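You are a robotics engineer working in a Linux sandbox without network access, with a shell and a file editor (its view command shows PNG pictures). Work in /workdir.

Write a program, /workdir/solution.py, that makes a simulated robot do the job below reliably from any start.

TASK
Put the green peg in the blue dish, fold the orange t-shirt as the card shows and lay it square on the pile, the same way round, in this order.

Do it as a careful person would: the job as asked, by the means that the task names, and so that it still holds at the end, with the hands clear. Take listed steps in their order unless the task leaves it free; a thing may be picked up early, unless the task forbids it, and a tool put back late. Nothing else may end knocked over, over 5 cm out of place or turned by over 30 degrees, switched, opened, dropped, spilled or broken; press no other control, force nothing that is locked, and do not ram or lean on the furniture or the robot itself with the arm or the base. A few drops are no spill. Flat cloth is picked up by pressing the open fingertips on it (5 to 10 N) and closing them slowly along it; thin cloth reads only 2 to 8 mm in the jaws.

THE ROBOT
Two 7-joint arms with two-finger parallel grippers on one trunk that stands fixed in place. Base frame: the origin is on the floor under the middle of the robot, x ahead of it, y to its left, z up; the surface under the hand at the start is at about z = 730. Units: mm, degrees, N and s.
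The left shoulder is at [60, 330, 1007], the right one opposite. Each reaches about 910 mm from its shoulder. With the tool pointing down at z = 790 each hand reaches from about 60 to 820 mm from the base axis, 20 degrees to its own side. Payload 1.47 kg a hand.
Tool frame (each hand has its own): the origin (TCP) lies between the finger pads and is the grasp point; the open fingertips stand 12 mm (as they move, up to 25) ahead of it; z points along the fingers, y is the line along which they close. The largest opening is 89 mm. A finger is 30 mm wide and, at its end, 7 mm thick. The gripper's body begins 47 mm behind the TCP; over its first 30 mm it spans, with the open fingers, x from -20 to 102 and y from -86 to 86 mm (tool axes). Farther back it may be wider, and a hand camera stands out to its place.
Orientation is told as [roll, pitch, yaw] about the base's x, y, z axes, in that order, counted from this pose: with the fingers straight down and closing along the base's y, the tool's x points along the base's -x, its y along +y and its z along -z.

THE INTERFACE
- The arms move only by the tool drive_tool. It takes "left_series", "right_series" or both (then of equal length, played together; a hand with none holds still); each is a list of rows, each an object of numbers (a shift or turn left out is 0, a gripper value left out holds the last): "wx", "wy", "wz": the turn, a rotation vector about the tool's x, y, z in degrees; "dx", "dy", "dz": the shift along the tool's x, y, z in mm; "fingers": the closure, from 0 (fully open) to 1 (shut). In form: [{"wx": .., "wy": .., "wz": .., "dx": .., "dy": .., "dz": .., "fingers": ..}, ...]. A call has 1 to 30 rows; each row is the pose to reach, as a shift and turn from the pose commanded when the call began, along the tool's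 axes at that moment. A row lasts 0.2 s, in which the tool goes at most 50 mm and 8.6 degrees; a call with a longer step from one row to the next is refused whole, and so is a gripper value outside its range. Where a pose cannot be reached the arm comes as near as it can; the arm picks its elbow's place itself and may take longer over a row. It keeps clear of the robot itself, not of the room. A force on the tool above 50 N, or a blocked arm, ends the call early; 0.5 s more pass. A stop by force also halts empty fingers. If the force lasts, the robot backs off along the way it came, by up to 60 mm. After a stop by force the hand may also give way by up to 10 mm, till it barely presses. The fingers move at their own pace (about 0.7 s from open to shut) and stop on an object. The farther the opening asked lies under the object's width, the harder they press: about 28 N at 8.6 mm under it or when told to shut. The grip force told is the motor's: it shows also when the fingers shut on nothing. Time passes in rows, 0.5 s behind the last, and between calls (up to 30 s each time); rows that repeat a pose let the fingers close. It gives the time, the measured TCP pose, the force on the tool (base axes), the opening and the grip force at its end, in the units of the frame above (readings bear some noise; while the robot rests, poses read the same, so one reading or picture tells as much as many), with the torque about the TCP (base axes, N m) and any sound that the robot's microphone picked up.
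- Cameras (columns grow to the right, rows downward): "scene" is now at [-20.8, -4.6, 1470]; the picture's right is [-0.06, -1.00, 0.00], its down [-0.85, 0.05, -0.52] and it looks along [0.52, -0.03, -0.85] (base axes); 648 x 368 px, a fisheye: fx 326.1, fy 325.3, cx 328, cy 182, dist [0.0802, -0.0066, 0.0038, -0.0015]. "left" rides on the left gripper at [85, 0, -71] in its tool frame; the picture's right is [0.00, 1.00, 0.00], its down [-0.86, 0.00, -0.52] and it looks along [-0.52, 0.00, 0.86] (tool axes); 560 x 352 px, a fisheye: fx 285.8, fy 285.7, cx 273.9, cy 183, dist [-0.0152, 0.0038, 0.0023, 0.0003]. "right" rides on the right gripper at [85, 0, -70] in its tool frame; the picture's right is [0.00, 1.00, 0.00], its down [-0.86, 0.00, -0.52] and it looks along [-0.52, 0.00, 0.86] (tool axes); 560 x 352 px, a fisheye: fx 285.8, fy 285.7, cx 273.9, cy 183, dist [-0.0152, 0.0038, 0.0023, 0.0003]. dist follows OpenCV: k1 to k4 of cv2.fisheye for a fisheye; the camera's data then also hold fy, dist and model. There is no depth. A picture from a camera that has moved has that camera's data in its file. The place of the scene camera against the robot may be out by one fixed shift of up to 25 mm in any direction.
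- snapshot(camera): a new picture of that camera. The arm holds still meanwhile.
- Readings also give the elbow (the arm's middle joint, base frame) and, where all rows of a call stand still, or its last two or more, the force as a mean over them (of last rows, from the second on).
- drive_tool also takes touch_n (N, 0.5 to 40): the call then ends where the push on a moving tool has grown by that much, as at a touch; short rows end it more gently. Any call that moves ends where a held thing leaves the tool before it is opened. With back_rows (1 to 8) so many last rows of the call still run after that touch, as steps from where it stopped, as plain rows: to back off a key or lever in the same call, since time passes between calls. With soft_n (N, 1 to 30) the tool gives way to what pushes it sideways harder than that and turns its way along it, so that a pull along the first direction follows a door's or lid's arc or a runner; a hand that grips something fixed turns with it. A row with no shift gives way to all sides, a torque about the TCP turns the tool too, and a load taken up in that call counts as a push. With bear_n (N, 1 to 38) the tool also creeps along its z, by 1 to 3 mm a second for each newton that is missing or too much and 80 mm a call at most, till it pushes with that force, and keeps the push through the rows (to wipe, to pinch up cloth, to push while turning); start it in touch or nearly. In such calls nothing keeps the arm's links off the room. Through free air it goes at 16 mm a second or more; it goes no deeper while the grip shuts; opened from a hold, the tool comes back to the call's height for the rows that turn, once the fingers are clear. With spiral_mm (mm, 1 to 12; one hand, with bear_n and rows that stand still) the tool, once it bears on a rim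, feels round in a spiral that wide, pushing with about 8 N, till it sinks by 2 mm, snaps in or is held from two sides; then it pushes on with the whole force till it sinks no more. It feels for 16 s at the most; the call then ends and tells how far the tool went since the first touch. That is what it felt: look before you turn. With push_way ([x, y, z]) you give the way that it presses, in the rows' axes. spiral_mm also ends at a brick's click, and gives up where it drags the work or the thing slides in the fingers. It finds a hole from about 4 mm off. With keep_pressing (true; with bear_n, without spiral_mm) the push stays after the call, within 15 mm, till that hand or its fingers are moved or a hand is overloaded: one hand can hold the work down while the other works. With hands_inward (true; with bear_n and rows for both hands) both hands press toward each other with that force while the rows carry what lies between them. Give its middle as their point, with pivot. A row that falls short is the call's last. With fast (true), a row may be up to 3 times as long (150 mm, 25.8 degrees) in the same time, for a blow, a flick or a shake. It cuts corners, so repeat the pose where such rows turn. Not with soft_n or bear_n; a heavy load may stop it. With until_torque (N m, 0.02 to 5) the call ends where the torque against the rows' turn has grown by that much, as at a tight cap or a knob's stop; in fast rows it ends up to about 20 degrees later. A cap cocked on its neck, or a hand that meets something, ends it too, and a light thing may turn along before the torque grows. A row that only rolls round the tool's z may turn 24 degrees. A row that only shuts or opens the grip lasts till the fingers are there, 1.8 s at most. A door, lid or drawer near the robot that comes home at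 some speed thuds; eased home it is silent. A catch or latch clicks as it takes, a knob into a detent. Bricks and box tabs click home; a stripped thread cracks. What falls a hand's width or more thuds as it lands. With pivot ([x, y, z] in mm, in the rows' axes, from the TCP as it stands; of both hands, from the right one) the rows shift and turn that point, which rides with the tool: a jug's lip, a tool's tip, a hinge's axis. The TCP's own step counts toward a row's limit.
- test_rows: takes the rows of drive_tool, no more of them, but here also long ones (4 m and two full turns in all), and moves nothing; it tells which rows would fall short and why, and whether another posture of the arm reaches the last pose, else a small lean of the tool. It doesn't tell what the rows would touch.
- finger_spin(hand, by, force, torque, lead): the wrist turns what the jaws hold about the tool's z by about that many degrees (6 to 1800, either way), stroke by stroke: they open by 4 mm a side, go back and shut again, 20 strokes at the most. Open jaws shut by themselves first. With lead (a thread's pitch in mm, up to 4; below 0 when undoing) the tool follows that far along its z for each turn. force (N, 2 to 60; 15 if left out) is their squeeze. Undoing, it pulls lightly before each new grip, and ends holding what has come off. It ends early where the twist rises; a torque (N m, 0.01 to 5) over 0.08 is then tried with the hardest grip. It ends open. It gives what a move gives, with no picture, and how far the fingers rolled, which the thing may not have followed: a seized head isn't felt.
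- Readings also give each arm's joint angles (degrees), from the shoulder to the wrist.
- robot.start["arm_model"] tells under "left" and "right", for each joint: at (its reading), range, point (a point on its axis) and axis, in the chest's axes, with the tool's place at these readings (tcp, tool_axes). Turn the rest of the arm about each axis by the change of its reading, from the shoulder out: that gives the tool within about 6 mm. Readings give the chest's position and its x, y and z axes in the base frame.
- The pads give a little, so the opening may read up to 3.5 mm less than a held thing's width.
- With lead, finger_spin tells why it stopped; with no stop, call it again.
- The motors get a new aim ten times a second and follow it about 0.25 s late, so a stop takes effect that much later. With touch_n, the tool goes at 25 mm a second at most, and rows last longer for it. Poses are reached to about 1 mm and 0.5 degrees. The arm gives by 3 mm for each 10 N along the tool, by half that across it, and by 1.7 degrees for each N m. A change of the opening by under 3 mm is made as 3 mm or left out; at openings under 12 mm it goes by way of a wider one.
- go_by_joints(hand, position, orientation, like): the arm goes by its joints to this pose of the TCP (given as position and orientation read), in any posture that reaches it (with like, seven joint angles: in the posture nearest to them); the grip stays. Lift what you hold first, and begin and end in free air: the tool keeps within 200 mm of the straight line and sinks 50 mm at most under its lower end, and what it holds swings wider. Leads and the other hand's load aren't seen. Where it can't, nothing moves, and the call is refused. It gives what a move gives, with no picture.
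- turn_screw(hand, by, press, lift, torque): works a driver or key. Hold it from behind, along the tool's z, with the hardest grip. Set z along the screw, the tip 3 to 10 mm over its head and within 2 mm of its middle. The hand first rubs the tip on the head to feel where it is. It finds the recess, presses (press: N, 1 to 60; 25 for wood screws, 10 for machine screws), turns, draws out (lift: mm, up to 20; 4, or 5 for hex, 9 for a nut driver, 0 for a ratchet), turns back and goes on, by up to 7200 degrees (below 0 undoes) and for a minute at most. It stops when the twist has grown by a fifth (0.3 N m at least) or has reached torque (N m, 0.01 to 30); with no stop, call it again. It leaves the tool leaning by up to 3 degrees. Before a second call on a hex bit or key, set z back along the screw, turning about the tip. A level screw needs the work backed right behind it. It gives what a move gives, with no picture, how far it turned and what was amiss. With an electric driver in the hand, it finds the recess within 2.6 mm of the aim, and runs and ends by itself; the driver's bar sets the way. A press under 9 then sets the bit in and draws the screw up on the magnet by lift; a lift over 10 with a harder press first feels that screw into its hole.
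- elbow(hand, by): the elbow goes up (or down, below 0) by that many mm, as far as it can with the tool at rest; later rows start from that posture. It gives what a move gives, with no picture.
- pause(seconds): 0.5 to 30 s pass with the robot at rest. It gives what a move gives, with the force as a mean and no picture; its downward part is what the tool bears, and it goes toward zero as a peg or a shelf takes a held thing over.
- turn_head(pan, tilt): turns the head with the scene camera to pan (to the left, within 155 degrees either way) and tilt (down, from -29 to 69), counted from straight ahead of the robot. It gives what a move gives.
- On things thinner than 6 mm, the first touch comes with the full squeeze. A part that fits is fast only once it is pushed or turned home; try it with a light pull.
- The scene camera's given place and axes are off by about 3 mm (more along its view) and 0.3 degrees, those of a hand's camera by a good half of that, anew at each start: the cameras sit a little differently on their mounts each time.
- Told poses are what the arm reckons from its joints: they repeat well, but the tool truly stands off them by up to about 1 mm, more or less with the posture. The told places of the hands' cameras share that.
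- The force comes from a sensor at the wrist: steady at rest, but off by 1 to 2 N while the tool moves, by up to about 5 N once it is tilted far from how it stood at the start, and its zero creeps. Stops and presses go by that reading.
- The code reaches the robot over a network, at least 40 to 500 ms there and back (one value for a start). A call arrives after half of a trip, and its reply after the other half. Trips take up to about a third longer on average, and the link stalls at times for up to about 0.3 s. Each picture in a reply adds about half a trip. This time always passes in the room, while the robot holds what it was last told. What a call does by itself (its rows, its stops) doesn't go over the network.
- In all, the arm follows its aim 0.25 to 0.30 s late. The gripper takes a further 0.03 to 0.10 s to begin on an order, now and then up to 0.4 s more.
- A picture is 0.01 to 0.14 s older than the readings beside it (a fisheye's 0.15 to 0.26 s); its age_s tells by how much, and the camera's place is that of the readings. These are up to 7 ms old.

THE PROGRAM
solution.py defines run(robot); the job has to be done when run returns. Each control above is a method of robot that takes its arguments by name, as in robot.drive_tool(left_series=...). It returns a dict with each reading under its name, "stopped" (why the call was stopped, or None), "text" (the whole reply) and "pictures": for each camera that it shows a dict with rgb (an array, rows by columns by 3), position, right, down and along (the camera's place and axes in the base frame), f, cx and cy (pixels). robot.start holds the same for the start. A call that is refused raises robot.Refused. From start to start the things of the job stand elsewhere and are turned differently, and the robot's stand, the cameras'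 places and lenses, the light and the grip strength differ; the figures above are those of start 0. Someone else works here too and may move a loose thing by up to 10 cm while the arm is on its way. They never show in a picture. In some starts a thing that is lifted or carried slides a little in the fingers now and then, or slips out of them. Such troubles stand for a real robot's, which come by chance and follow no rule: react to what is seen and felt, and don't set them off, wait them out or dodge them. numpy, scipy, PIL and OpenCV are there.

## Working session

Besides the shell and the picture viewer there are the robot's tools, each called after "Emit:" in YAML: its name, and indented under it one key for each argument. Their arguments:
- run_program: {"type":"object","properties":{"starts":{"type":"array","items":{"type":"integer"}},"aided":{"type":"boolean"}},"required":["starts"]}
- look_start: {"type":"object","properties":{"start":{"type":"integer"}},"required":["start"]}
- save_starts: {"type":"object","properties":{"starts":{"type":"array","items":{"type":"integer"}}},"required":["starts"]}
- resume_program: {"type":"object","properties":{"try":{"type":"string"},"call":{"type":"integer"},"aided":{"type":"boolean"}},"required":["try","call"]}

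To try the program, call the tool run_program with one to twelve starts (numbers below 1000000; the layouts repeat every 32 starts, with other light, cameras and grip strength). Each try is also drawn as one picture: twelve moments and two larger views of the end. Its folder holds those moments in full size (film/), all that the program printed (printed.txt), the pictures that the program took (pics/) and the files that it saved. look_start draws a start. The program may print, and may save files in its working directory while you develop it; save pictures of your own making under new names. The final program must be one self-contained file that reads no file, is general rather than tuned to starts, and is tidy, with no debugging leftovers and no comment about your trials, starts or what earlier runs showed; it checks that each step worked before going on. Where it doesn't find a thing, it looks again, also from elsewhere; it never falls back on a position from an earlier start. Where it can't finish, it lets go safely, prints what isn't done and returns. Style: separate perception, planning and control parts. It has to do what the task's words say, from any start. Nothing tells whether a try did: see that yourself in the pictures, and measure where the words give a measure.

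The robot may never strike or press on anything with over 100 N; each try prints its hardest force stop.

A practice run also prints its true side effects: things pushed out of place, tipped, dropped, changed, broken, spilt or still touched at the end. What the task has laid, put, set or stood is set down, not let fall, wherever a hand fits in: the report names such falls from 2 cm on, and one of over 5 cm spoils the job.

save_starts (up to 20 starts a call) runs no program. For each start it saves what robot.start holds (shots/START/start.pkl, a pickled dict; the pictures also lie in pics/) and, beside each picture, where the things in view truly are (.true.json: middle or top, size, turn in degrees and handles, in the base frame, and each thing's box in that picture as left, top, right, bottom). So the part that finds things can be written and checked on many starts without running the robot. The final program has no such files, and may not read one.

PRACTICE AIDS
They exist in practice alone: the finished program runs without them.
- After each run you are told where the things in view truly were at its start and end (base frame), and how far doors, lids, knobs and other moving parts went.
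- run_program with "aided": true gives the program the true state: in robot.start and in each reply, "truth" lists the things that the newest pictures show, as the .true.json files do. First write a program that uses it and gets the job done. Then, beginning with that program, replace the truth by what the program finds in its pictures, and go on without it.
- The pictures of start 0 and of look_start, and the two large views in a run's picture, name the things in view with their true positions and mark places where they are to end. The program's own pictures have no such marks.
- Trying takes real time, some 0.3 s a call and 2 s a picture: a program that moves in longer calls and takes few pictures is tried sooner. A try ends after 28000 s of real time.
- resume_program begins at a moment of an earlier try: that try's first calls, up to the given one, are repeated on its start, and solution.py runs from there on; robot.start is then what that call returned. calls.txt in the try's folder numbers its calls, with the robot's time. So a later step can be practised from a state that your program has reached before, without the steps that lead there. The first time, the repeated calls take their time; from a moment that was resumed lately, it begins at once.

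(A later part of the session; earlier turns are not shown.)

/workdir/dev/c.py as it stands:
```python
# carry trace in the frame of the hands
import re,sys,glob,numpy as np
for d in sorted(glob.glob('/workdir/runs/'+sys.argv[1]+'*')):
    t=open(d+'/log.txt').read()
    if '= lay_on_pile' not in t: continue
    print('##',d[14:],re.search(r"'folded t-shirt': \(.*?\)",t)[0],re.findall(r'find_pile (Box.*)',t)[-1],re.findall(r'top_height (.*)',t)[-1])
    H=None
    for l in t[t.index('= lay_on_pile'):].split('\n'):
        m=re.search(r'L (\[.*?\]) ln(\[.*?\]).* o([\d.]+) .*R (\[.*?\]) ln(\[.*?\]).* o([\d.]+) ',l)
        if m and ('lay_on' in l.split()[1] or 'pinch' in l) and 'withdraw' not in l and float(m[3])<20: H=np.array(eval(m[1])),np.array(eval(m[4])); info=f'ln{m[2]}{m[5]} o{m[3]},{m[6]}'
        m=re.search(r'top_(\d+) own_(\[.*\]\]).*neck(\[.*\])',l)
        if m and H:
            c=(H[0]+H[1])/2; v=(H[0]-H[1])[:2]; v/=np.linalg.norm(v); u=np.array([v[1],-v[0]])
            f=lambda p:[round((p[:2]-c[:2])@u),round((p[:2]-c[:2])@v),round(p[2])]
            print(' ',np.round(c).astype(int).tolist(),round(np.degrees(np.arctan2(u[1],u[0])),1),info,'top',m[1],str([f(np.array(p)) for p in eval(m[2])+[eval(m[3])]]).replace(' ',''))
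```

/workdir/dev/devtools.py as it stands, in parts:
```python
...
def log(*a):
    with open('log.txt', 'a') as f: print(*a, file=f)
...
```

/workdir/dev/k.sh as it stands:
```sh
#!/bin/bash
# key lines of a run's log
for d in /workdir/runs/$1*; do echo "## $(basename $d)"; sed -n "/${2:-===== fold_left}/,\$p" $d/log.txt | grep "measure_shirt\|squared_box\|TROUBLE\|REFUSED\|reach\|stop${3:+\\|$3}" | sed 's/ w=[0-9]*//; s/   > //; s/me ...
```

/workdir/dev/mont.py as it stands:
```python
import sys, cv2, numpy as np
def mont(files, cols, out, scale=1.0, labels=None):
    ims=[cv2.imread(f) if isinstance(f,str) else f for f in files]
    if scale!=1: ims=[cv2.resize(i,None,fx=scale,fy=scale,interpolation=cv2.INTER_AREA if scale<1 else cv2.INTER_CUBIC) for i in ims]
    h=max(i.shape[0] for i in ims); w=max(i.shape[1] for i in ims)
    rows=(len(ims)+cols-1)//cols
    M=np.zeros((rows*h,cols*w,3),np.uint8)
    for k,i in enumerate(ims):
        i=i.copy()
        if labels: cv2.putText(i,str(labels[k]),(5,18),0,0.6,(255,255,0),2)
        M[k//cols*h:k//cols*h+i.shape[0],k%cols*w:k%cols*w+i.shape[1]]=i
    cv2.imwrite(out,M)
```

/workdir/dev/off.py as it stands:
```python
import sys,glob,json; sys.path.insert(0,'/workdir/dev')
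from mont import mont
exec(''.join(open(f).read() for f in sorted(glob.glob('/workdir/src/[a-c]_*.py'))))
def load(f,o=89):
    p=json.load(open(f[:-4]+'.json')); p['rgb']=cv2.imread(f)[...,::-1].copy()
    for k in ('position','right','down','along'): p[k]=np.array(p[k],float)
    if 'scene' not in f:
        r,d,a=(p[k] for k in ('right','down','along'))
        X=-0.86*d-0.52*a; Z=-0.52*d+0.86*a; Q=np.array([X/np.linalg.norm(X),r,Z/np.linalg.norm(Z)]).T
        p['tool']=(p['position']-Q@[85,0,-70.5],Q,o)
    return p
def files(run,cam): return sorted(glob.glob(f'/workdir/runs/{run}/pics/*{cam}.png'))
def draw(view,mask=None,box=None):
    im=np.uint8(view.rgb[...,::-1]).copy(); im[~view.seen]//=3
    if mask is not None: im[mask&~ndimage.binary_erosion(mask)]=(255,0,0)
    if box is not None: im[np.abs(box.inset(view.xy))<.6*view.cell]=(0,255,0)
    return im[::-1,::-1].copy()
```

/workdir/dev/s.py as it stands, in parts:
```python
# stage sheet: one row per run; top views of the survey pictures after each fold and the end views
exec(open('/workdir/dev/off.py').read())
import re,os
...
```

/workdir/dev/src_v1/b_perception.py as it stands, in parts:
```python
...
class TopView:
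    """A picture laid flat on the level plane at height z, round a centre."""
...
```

Emit:
run_program:
  starts: [0,6,16,11]
  aided: true

```text
start 0: the program ran to its end; ended at 337 s after 166 calls; force stops 0; side effects: none; picture: runs/015_start0/film.png
truly, at the start (base frame, mm): green peg middle [325.0, -17.0, 738.0], turned 17.0 degrees; kid dish top [727.0, 125.0, 735.0], turned -90.0 degrees; orange t-shirt middle [536.0, -215.0, 732.0], its own corners (two of the hem, then the upper outer ends) [[304.0, -382.0, 732.0], [305.0, -49.0, 732.0], [651.0, 37.0, 733.0], [651.0, -468.0, 733.0]], the middle of its top edge [739.0, -215.0, 732.0], 100% lying open; folded t-shirt middle [465.0, 165.0, 761.0], turned -95.0 degrees; folded t-shirt middle [463.0, 153.0, 740.0], turned -97.0 degrees; teal mailer right inner wall middle [406.0, 327.0, 731.0], turned to -0.0 degrees (shut 90.0, open 0.0); teal mailer right wall top middle [406.0, 359.0, 731.0], turned to -0.0 degrees (shut 90.0, open 0.0); teal mailer right outer wall middle [406.0, 392.0, 731.0], turned to -0.0 degrees (shut 90.0, open 0.0)
truly, at the end (base frame, mm): green peg middle [729.0, 125.0, 743.0], turned 90.0 degrees; kid dish top [727.0, 125.0, 735.0], turned -90.0 degrees; orange t-shirt middle [451.0, 159.0, 785.0], its own corners (two of the hem, then the upper outer ends) [[568.0, 184.0, 783.0], [555.0, 116.0, 781.0], [471.0, 209.0, 785.0], [463.0, 101.0, 780.0]], the middle of its top edge [558.0, 150.0, 783.0], 25% lying open; teal mailer right back ear middle [486.0, 402.0, 731.0], turned to 0.0 degrees (shut 90.0, open 0.0); teal mailer back wall middle [487.0, 505.0, 731.0], turned to -0.0 degrees (shut 90.0, open 0.0); teal mailer right outer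 wall middle [406.0, 392.0, 731.0], turned to -0.0 degrees (shut 90.0, open 0.0); teal mailer right lid wing middle [567.0, 411.0, 731.0], turned to 0.0 degrees (shut 90.0, open 0.0); teal mailer right wall top middle [406.0, 359.0, 731.0], turned to -0.0 degrees (shut 90.0, open 0.0); teal mailer middle [406.0, 505.0, 731.0], turned -90.0 degrees; teal mailer lid middle [567.0, 505.0, 731.0], turned to -0.0 degrees (shut 90.0, open 0.0); teal mailer right inner wall middle [406.0, 327.0, 731.0], turned to -0.0 degrees (shut 90.0, open 0.0); teal mailer right front ear middle [327.0, 403.0, 731.0], turned to -0.0 degrees (shut 90.0, open 0.0); teal mailer front wall middle [325.0, 505.0, 731.0], turned to 0.0 degrees (shut 90.0, open 0.0); teal mailer tuck flap middle [642.0, 505.0, 731.0], turned to -0.0 degrees (shut 90.0, open 0.0); teal mailer left back ear middle [486.0, 607.0, 731.0], turned to 0.0 degrees (shut 90.0, open 0.0); teal mailer left lid wing middle [567.0, 598.0, 731.0], turned to 0.0 degrees (shut 90.0, open 0.0)
truly, parts that move: teal mailer right inner wall turns from 90 (shut) to 0 (open) degrees: -0 at the start, -0 to -0 on the way, -0 at the end; teal mailer right wall top turns from 90 (shut) to 0 (open) degrees: -0 at the start, -0 to -0 on the way, -0 at the end; teal mailer right outer wall turns from 90 (shut) to 0 (open) degrees: -0 at the start, -0 to -0 on the way, -0 at the end; teal mailer right lid wing turns from 90 (shut) to 0 (open) degrees: 0 at the start, 0 to 0 on the way, 0 at the end; teal mailer right back ear turns from 90 (shut) to 0 (open) degrees: 0 at the start, 0 to 0 on the way, 0 at the end; teal mailer lid turns from 90 (shut) to 0 (open) degrees: -0 at the start, -0 to -0 on the way, -0 at the end; teal mailer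 right front ear turns from 90 (shut) to 0 (open) degrees: -0 at the start, -0 to -0 on the way, -0 at the end; teal mailer back wall turns from 90 (shut) to 0 (open) degrees: -0 at the start, -0 to -0 on the way, -0 at the end

start 6: the program ran to its end; ended at 323 s after 160 calls; force stops 0; side effects: none; picture: runs/015_start6/film.png
truly, at the start (base frame, mm): green peg middle [444.0, 135.0, 738.0], turned 8.0 degrees; kid dish top [677.0, 225.0, 735.0], turned -90.0 degrees; orange t-shirt middle [486.0, -115.0, 732.0], its own corners (two of the hem, then the upper outer ends) [[254.0, -282.0, 732.0], [255.0, 51.0, 732.0], [601.0, 137.0, 733.0], [601.0, -368.0, 733.0]], the middle of its top edge [689.0, -115.0, 732.0], 100% lying open; folded t-shirt middle [383.0, 289.0, 761.0], turned -89.0 degrees; folded t-shirt middle [382.0, 280.0, 740.0], turned -92.0 degrees; blue dish middle [677.0, 225.0, 744.0], turned -90.0 degrees; teal mailer right inner wall middle [356.0, 427.0, 731.0], turned to -0.0 degrees (shut 90.0, open 0.0); teal mailer right wall top middle [356.0, 459.0, 731.0], turned to -0.0 degrees (shut 90.0, open 0.0); teal mailer right back ear middle [436.0, 502.0, 731.0], turned to 0.0 degrees (shut 90.0, open 0.0); teal mailer right lid wing middle [517.0, 511.0, 731.0], turned to 0.0 degrees (shut 90.0, open 0.0); teal mailer right outer wall middle [356.0, 492.0, 731.0], turned to -0.0 degrees (shut 90.0, open 0.0); felt pen middle [761.0, 371.0, 737.0], turned 86.0 degrees; teal mailer right front ear middle [277.0, 503.0, 731.0], turned to -0.0 degrees (shut 90.0, open 0.0); felt pen cap middle [817.0, 367.0, 737.0], turned 86.0 degrees; folding card middle [805.0, -216.0, 845.0], turned -89.0 degrees
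truly, at the end (base frame, mm): green peg middle [677.0, 223.0, 743.0], turned 90.0 degrees; kid dish top [677.0, 225.0, 735.0], turned -90.0 degrees; orange t-shirt middle [372.0, 282.0, 783.0], its own corners (two of the hem, then the upper outer ends) [[480.0, 333.0, 781.0], [479.0, 230.0, 778.0], [404.0, 324.0, 788.0], [398.0, 232.0, 782.0]], the middle of its top edge [482.0, 284.0, 780.0], 27% lying open; teal mailer middle [356.0, 605.0, 731.0], turned -90.0 degrees; teal mailer right outer wall middle [356.0, 492.0, 731.0], turned to -0.0 degrees (shut 90.0, open 0.0); teal mailer right back ear middle [436.0, 502.0, 731.0], turned to 0.0 degrees (shut 90.0, open 0.0); teal mailer back wall middle [437.0, 605.0, 731.0], turned to -0.0 degrees (shut 90.0, open 0.0); teal mailer right wall top middle [356.0, 459.0, 731.0], turned to -0.0 degrees (shut 90.0, open 0.0); teal mailer right front ear middle [277.0, 503.0, 731.0], turned to -0.0 degrees (shut 90.0, open 0.0); teal mailer front wall middle [275.0, 605.0, 731.0], turned to 0.0 degrees (shut 90.0, open 0.0); teal mailer right inner wall middle [356.0, 427.0, 731.0], turned to -0.0 degrees (shut 90.0, open 0.0); teal mailer right lid wing middle [517.0, 511.0, 731.0], turned to 0.0 degrees (shut 90.0, open 0.0); teal mailer lid middle [517.0, 605.0, 731.0], turned to -0.0 degrees (shut 90.0, open 0.0); teal mailer left back ear middle [436.0, 707.0, 731.0], turned to 0.0 degrees (shut 90.0, open 0.0); teal mailer left lid wing middle [517.0, 698.0, 731.0], turned to 0.0 degrees (shut 90.0, open 0.0); teal mailer tuck flap middle [592.0, 605.0, 731.0], turned to -0.0 degrees (shut 90.0, open 0.0)
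truly, parts that move: teal mailer right inner wall turns from 90 (shut) to 0 (open) degrees: -0 at the start, -0 to -0 on the way, -0 at the end; teal mailer right wall top turns from 90 (shut) to 0 (open) degrees: -0 at the start, -0 to -0 on the way, -0 at the end; teal mailer right back ear turns from 90 (shut) to 0 (open) degrees: 0 at the start, 0 to 0 on the way, 0 at the end; teal mailer right lid wing turns from 90 (shut) to 0 (open) degrees: 0 at the start, 0 to 0 on the way, 0 at the end; teal mailer right outer wall turns from 90 (shut) to 0 (open) degrees: -0 at the start, -0 to -0 on the way, -0 at the end; teal mailer right front ear turns from 90 (shut) to 0 (open) degrees: -0 at the start, -0 to -0 on the way, -0 at the end; teal mailer back wall turns from 90 (shut) to 0 (open) degrees: -0 at the start, -0 to -0 on the way, -0 at the end; teal mailer lid turns from 90 (shut) to 0 (open) degrees: -0 at the start, -0 to -0 on the way, -0 at the end

start 16: the program ran to its end; ended at 293 s after 162 calls; force stops 0; side effects: none; picture: runs/015_start16/film.png
truly, at the start (base frame, mm): green peg middle [317.0, -29.0, 738.0], turned 18.0 degrees; kid dish top [677.0, 75.0, 735.0], turned -90.0 degrees; orange t-shirt middle [486.0, -265.0, 732.0], its own corners (two of the hem, then the upper outer ends) [[254.0, -432.0, 732.0], [255.0, -99.0, 732.0], [601.0, -13.0, 733.0], [601.0, -518.0, 733.0]], the middle of its top edge [689.0, -265.0, 732.0], 100% lying open; folded t-shirt middle [380.0, 141.0, 761.0], turned -74.0 degrees; folded t-shirt middle [382.0, 138.0, 740.0], turned -76.0 degrees; blue dish middle [677.0, 75.0, 744.0], turned -90.0 degrees; teal mailer right inner wall middle [356.0, 277.0, 731.0],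 turned to -0.0 degrees (shut 90.0, open 0.0); felt pen middle [761.0, 221.0, 737.0], turned 86.0 degrees; teal mailer right wall top middle [356.0, 309.0, 731.0], turned to -0.0 degrees (shut 90.0, open 0.0); teal mailer right lid wing middle [517.0, 361.0, 731.0], turned to 0.0 degrees (shut 90.0, open 0.0); teal mailer right back ear middle [436.0, 352.0, 731.0], turned to 0.0 degrees (shut 90.0, open 0.0); folding card middle [803.0, -310.0, 845.0], turned -92.0 degrees; teal mailer right outer wall middle [356.0, 342.0, 731.0], turned to -0.0 degrees (shut 90.0, open 0.0); felt pen cap middle [817.0, 217.0, 737.0], turned 86.0 degrees; teal mailer right front ear middle [276.0, 353.0, 731.0], turned to -0.0 degrees (shut 90.0, open 0.0); teal mailer lid middle [517.0, 455.0, 731.0], turned to -0.0 degrees (shut 90.0, open 0.0)
truly, at the end (base frame, mm): green peg middle [678.0, 77.0, 743.0], turned 90.0 degrees; kid dish top [677.0, 75.0, 735.0], turned -90.0 degrees; orange t-shirt middle [376.0, 135.0, 783.0], its own corners (two of the hem, then the upper outer ends) [[463.0, 237.0, 781.0], [487.0, 128.0, 781.0], [400.0, 183.0, 786.0], [421.0, 97.0, 781.0]], the middle of its top edge [481.0, 163.0, 780.0], 29% lying open; teal mailer right front ear middle [276.0, 353.0, 731.0], turned to -0.0 degrees (shut 90.0, open 0.0); teal mailer front wall middle [275.0, 455.0, 731.0], turned to 0.0 degrees (shut 90.0, open 0.0); teal mailer right outer wall middle [356.0, 342.0, 731.0], turned to -0.0 degrees (shut 90.0, open 0.0); teal mailer middle [356.0, 455.0, 731.0], turned -90.0 degrees; teal mailer right wall top middle [356.0, 309.0, 731.0], turned to -0.0 degrees (shut 90.0, open 0.0); teal mailer right inner wall middle [356.0, 277.0, 731.0], turned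 to -0.0 degrees (shut 90.0, open 0.0); teal mailer right back ear middle [436.0, 352.0, 731.0], turned to 0.0 degrees (shut 90.0, open 0.0); teal mailer back wall middle [437.0, 455.0, 731.0], turned to -0.0 degrees (shut 90.0, open 0.0); teal mailer left outer wall middle [356.0, 568.0, 731.0], turned to -0.0 degrees (shut 90.0, open 0.0); teal mailer left back ear middle [436.0, 557.0, 731.0], turned to 0.0 degrees (shut 90.0, open 0.0); teal mailer right lid wing middle [517.0, 361.0, 731.0], turned to 0.0 degrees (shut 90.0, open 0.0); teal mailer lid middle [517.0, 455.0, 731.0], turned to -0.0 degrees (shut 90.0, open 0.0); folded t-shirt middle [380.0, 141.0, 761.0], turned -74.0 degrees
truly, parts that move: teal mailer right inner wall turns from 90 (shut) to 0 (open) degrees: -0 at the start, -0 to -0 on the way, -0 at the end; teal mailer right wall top turns from 90 (shut) to 0 (open) degrees: -0 at the start, -0 to -0 on the way, -0 at the end; teal mailer right lid wing turns from 90 (shut) to 0 (open) degrees: 0 at the start, 0 to 0 on the way, 0 at the end; teal mailer right back ear turns from 90 (shut) to 0 (open) degrees: 0 at the start, 0 to 0 on the way, 0 at the end; teal mailer right outer wall turns from 90 (shut) to 0 (open) degrees: -0 at the start, -0 to -0 on the way, -0 at the end; teal mailer right front ear turns from 90 (shut) to 0 (open) degrees: -0 at the start, -0 to -0 on the way, -0 at the end; teal mailer lid turns from 90 (shut) to 0 (open) degrees: -0 at the start, -0 to -0 on the way, -0 at the end; teal mailer back wall turns from 90 (shut) to 0 (open) degrees: -0 at the start, -0 to -0 on the way, -0 at the end

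start 11: the program ran to its end; ended at 293 s after 160 calls; force stops 0; side effects: none; picture: runs/015_start11/film.png
truly, at the start (base frame, mm): green peg middle [342.0, 72.0, 738.0], turned -3.0 degrees; kid dish top [677.0, 175.0, 735.0], turned -90.0 degrees; orange t-shirt middle [486.0, -165.0, 732.0], its own corners (two of the hem, then the upper outer ends) [[254.0, -332.0, 732.0], [255.0, 1.0, 732.0], [601.0, 87.0, 733.0], [601.0, -418.0, 733.0]], the middle of its top edge [689.0, -165.0, 732.0], 100% lying open; folded t-shirt middle [465.0, 249.0, 761.0], turned -100.0 degrees; folded t-shirt middle [462.0, 237.0, 740.0], turned -103.0 degrees; blue dish middle [677.0, 175.0, 744.0], turned -90.0 degrees; teal mailer right inner wall middle [356.0, 377.0, 731.0], turned to 0.0 degrees (shut 90.0, open 0.0); teal mailer right wall top middle [356.0, 409.0, 731.0], turned to -0.0 degrees (shut 90.0, open 0.0); teal mailer right back ear middle [436.0, 453.0, 732.0], turned to 0.0 degrees (shut 90.0, open 0.0); teal mailer right outer wall middle [356.0, 442.0, 732.0], turned to -0.0 degrees (shut 90.0, open 0.0); teal mailer right lid wing middle [517.0, 462.0, 732.0], turned to 0.0 degrees (shut 90.0, open 0.0)
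truly, at the end (base frame, mm): green peg middle [676.0, 174.0, 743.0], turned 91.0 degrees; kid dish top [677.0, 175.0, 735.0], turned -90.0 degrees; orange t-shirt middle [458.0, 246.0, 783.0], its own corners (two of the hem, then the upper outer ends) [[577.0, 266.0, 780.0], [554.0, 185.0, 780.0], [496.0, 295.0, 785.0], [466.0, 191.0, 781.0]], the middle of its top edge [566.0, 222.0, 781.0], 26% lying open; teal mailer lid middle [517.0, 555.0, 731.0], turned to 0.0 degrees (shut 90.0, open 0.0); teal mailer right lid wing middle [517.0, 462.0, 731.0], turned to 0.0 degrees (shut 90.0, open 0.0); teal mailer back wall middle [437.0, 555.0, 731.0], turned to -0.0 degrees (shut 90.0, open 0.0); teal mailer right back ear middle [436.0, 453.0, 731.0], turned to -0.0 degrees (shut 90.0, open 0.0); teal mailer tuck flap middle [592.0, 555.0, 731.0], turned to 0.0 degrees (shut 90.0, open 0.0); teal mailer left lid wing middle [517.0, 649.0, 731.0], turned to 0.0 degrees (shut 90.0, open 0.0); teal mailer middle [356.0, 555.0, 731.0], turned -90.0 degrees; teal mailer left back ear middle [436.0, 658.0, 732.0], turned to 0.0 degrees (shut 90.0, open 0.0); teal mailer right outer wall middle [356.0, 442.0, 731.0], turned to -0.0 degrees (shut 90.0, open 0.0); teal mailer right wall top middle [356.0, 409.0, 731.0], turned to -0.0 degrees (shut 90.0, open 0.0); teal mailer right inner wall middle [356.0, 377.0, 731.0], turned to -0.0 degrees (shut 90.0, open 0.0); teal mailer front wall middle [275.0, 555.0, 731.0], turned to 0.0 degrees (shut 90.0, open 0.0); teal mailer right front ear middle [276.0, 453.0, 731.0], turned to -0.0 degrees (shut 90.0, open 0.0)
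truly, parts that move: teal mailer right inner wall turns from 90 (shut) to 0 (open) degrees: 0 at the start, 0 to 0 on the way, -0 at the end; teal mailer right wall top turns from 90 (shut) to 0 (open) degrees: -0 at the start, -0 to -0 on the way, -0 at the end; teal mailer right back ear turns from 90 (shut) to 0 (open) degrees: 0 at the start, 0 to 0 on the way, -0 at the end; teal mailer right outer wall turns from 90 (shut) to 0 (open) degrees: -0 at the start, -0 to -0 on the way, -0 at the end; teal mailer right lid wing turns from 90 (shut) to 0 (open) degrees: 0 at the start, 0 to 0 on the way, 0 at the end; teal mailer tuck flap turns from 90 (shut) to 0 (open) degrees: -0 at the start, -0 to -0 on the way, 0 at the end; teal mailer lid turns from 90 (shut) to 0 (open) degrees: -0 at the start, -0 to -0 on the way, 0 at the end; teal mailer back wall turns from 90 (shut) to 0 (open) degrees: -0 at the start, -0 to -0 on the way, -0 at the end
```

```bash
cd /workdir; bash dev/k.sh 015 "===== fold_right" "" 170; python3 dev/c.py 015; S=0.9 python3 dev/s.py 015
```

```text
## 015_start0
Shirt [302.2, -203.2] a1.9 L448 left[126, 129]..[128, 126] right[-126, -129]..[-182, -203] tips[218, 129][333, -223] sh1 
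Shirt [300.4, -159.0] a1.7 L447 left[88, 91]..[89, 87] right[-88, -91]..[-92, -92] tips[195, 91][283, -93] sh434 
Box [642.5, -152.2] a1.3 219x174 
Box [527.7, -139.0] a17.1 216x173 
## 015_start11
Shirt [248.9, -203.0] a0.4 L433 left[126, 127]..[171, -181] right[-126, -127]..[-168, -204] tips[166, 127][335, -218] sh-0 
Shirt [247.5, -167.1] a1.0 L446 left[93, 91]..[90, 86] right[-93, -91]..[-91, -91] tips[121, 93][207, -93] sh433 
Box [588.5, -161.9] a1.3 221x178 
Box [530.0, -162.0] a21.4 219x177 
## 015_start16
Shirt [248.9, -212.6] a0.2 L442 left[129, 132]..[132, 133] right[-128, -132]..[-181, -212] tips[308, 134][335, -225] sh1 
Shirt [246.5, -170.9] a0.0 L447 left[88, 92]..[93, 92] right[-89, -92]..[-91, -91] tips[250, 93][245, -92] sh434 
Box [591.0, -173.7] a0.1 227x181 
Box [535.7, -170.7] a24.5 222x180 
## 015_start6
Shirt [247.6, -150.2] a-0.1 L435 left[130, 130]..[182, -202] right[-130, -130]..[-172, -210] tips[169, 131][337, -221] sh-1 
Shirt [252.0, -112.5] a0.3 L452 left[95, 95]..[95, 89] right[-95, -95]..[-95, -93] tips[136, 96][212, -96] sh439 
Box [593.5, -110.8] a0.0 221x186 
Box [531.3, -91.6] a15.2 219x184 
## 015_start0 'folded t-shirt': ([465.0, 165.0, 761.0], -95.0) Box [465.3, 161.9] a-3.6 224x180  766.0 
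  [478, -154, 985] 20.8 ln[0,0][0,0] o7.2,7.2 top 1009 [[-19,41,789],[-13,-27,794],[6,51,900],[-10,-50,890],[13,1,801]]
  [606, 153, 985] -2.9 ln[15,-1][15,-1] o7.2,6.8 top 1008 [[-8,39,787],[-8,-25,791],[14,53,900],[-5,-50,888],[19,2,802]]
  [389, 167, 792] -4.1 ln[6,-1][5,0] o7.2,6.8 top 816 [[177,31,783],[169,-39,781],[78,49,785],[79,-60,780],[170,-4,783]]
  [389, 167, 792] -4.1 ln[6,-1][5,0] o7.2,6.8 top 810 [[178,30,783],[169,-39,781],[79,48,785],[79,-60,780],[170,-4,783]]
## 015_start11 'folded t-shirt': ([465.0, 249.0, 761.0], -100.0) Box [462.7, 249.2] a-9.3 220x178  764.0 
  [480, -182, 985] 21.7 ln[0,0][0,0] o6.0,8.1 top 1007 [[10,38,788],[8,-41,795],[14,52,884],[4,-54,890],[28,-9,796]]
  [599, 226, 987] -9.1 ln[15,-2][17,0] o6.0,7.6 top 1010 [[-8,37,784],[5,-41,795],[11,52,882],[7,-53,890],[17,-9,797]]
  [387, 261, 790] -9.8 ln[6,-1][5,-1] o6.0,7.6 top 813 [[186,37,781],[177,-47,781],[101,52,785],[89,-56,781],[183,-8,781]]
  [387, 261, 790] -9.8 ln[6,-1][5,-1] o6.0,7.6 top 803 [[186,37,780],[178,-47,780],[102,52,785],[90,-56,781],[183,-8,781]]
## 015_start16 'folded t-shirt': ([380.0, 141.0, 761.0], -74.0) Box [379.7, 139.2] a17.5 222x179  766.0 
  [488, -191, 991] 25.9 ln[0,0][0,0] o6.5,8.1 top 1012 [[6,64,788],[9,-35,800],[17,43,881],[6,-55,879],[28,-4,800]]
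  [513, 180, 991] 18.6 ln[15,5][14,5] o6.5,8.1 top 1012 [[-8,69,784],[-4,-34,796],[14,41,876],[1,-49,873],[17,0,800]]
  [304, 116, 793] 17.6 ln[5,1][5,1] o6.5,8.1 top 812 [[187,67,781],[177,-44,781],[111,35,786],[106,-54,781],[183,-9,780]]
  [304, 116, 793] 17.6 ln[5,1][5,1] o6.5,8.1 top 805 [[188,67,781],[178,-44,781],[112,34,786],[106,-54,781],[183,-9,780]]
## 015_start6 'folded t-shirt': ([383.0, 289.0, 761.0], -89.0) Box [381.1, 287.8] a1.9 222x179  766.0 
  [474, -107, 987] 15.8 ln[0,0][0,0] o7.9,7.7 top 1010 [[-7,47,793],[-9,-50,795],[8,38,882],[2,-52,884],[13,-1,798]]
  [521, 292, 988] 2.9 ln[15,1][17,3] o7.9,7.7 top 1010 [[-4,46,791],[-6,-49,796],[12,37,882],[6,-52,885],[19,-3,800]]
  [304, 286, 793] 1.3 ln[5,0][5,1] o7.9,7.7 top 815 [[178,43,782],[174,-59,778],[100,36,789],[93,-56,782],[178,-6,781]]
  [304, 286, 793] 1.3 ln[5,0][5,1] o7.9,7.7 top 808 [[178,43,781],[174,-60,778],[101,36,788],[93,-56,782],[178,-6,780]]
```

View /workdir/dev/m1.png

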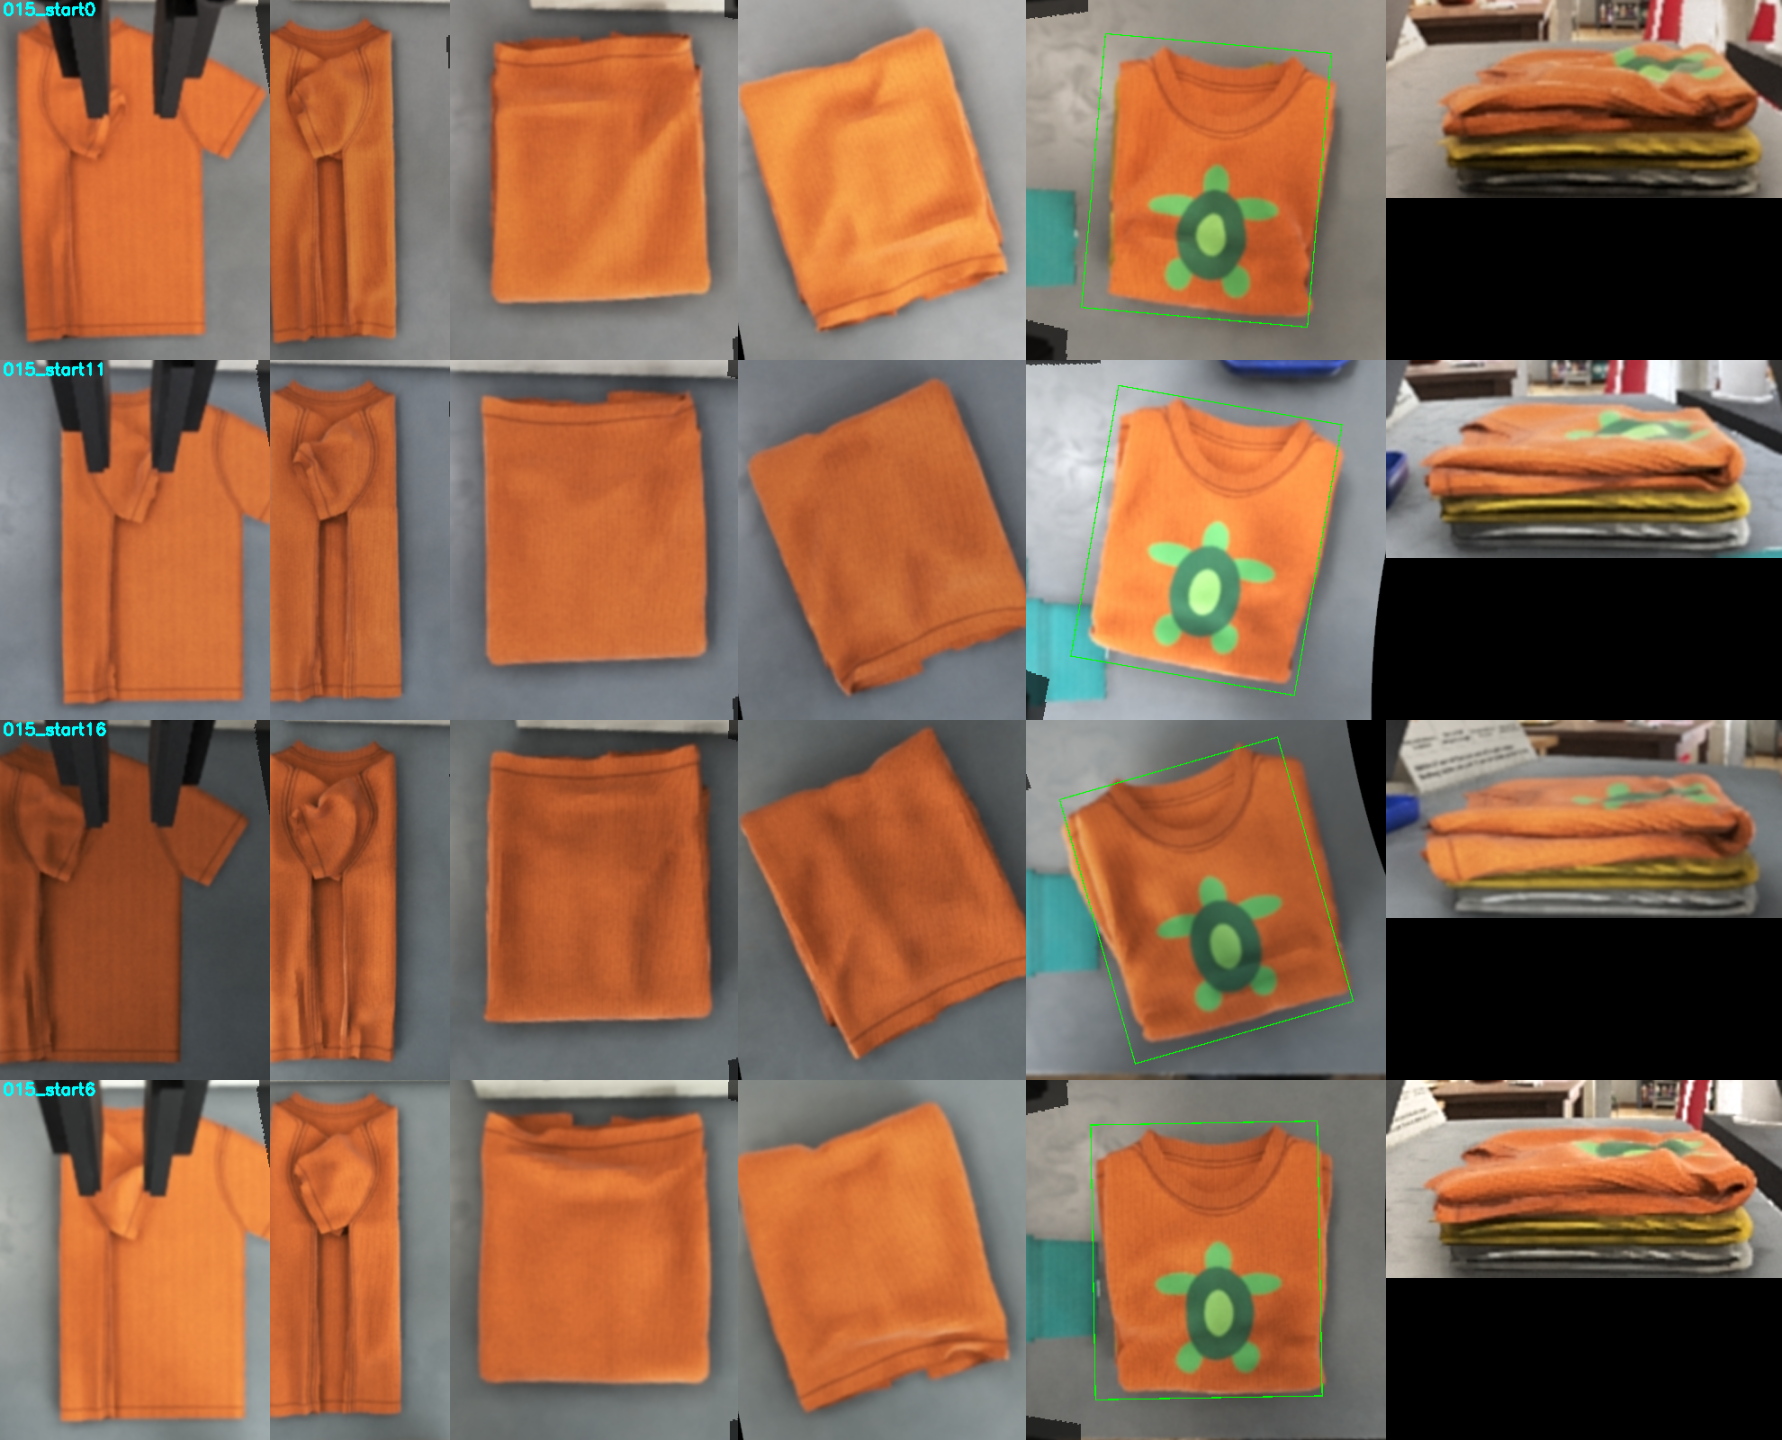

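```bash
cd /workdir && cat > dev/t7.py <<'E'
exec(open('/workdir/dev/off.py').read())
import re
tiles=[]
for d in sorted(sum([glob.glob('/workdir/runs/'+a+'*') for a in sys.argv[1].split(',')],[])):
    P=[load(f) for f in files(d.split('/')[-1],'right')[1:]]
    p=[p for p in P if 1080<p['position'][2]<1120][0]
    t=open(d+'/log.txt').read(); m=re.findall(r'Shirt \[([-\d.]+), ([-\d.]+)\]',t)[-1]
    im=draw(TopView(p,(float(m[0])+330,float(m[1])),110,745,cell=.7))[:310,:310].copy()
    tops=re.findall(r'turn_over.*\n.*top_(\d+)',t); cv2.putText(im,d[14:]+' '+' '.join(tops[1::2]),(3,14),0,.5,(255,255,0),1); tiles.append(im)
while len(tiles)%5: tiles.append(tiles[0]*0)
cv2.imwrite('/workdir/dev/m1.png',np.vstack([np.hstack(tiles[i:i+5]) for i in range(0,len(tiles),5)]))
E
python3 dev/t7.py 009,014,015
```

```text
(no output)
```

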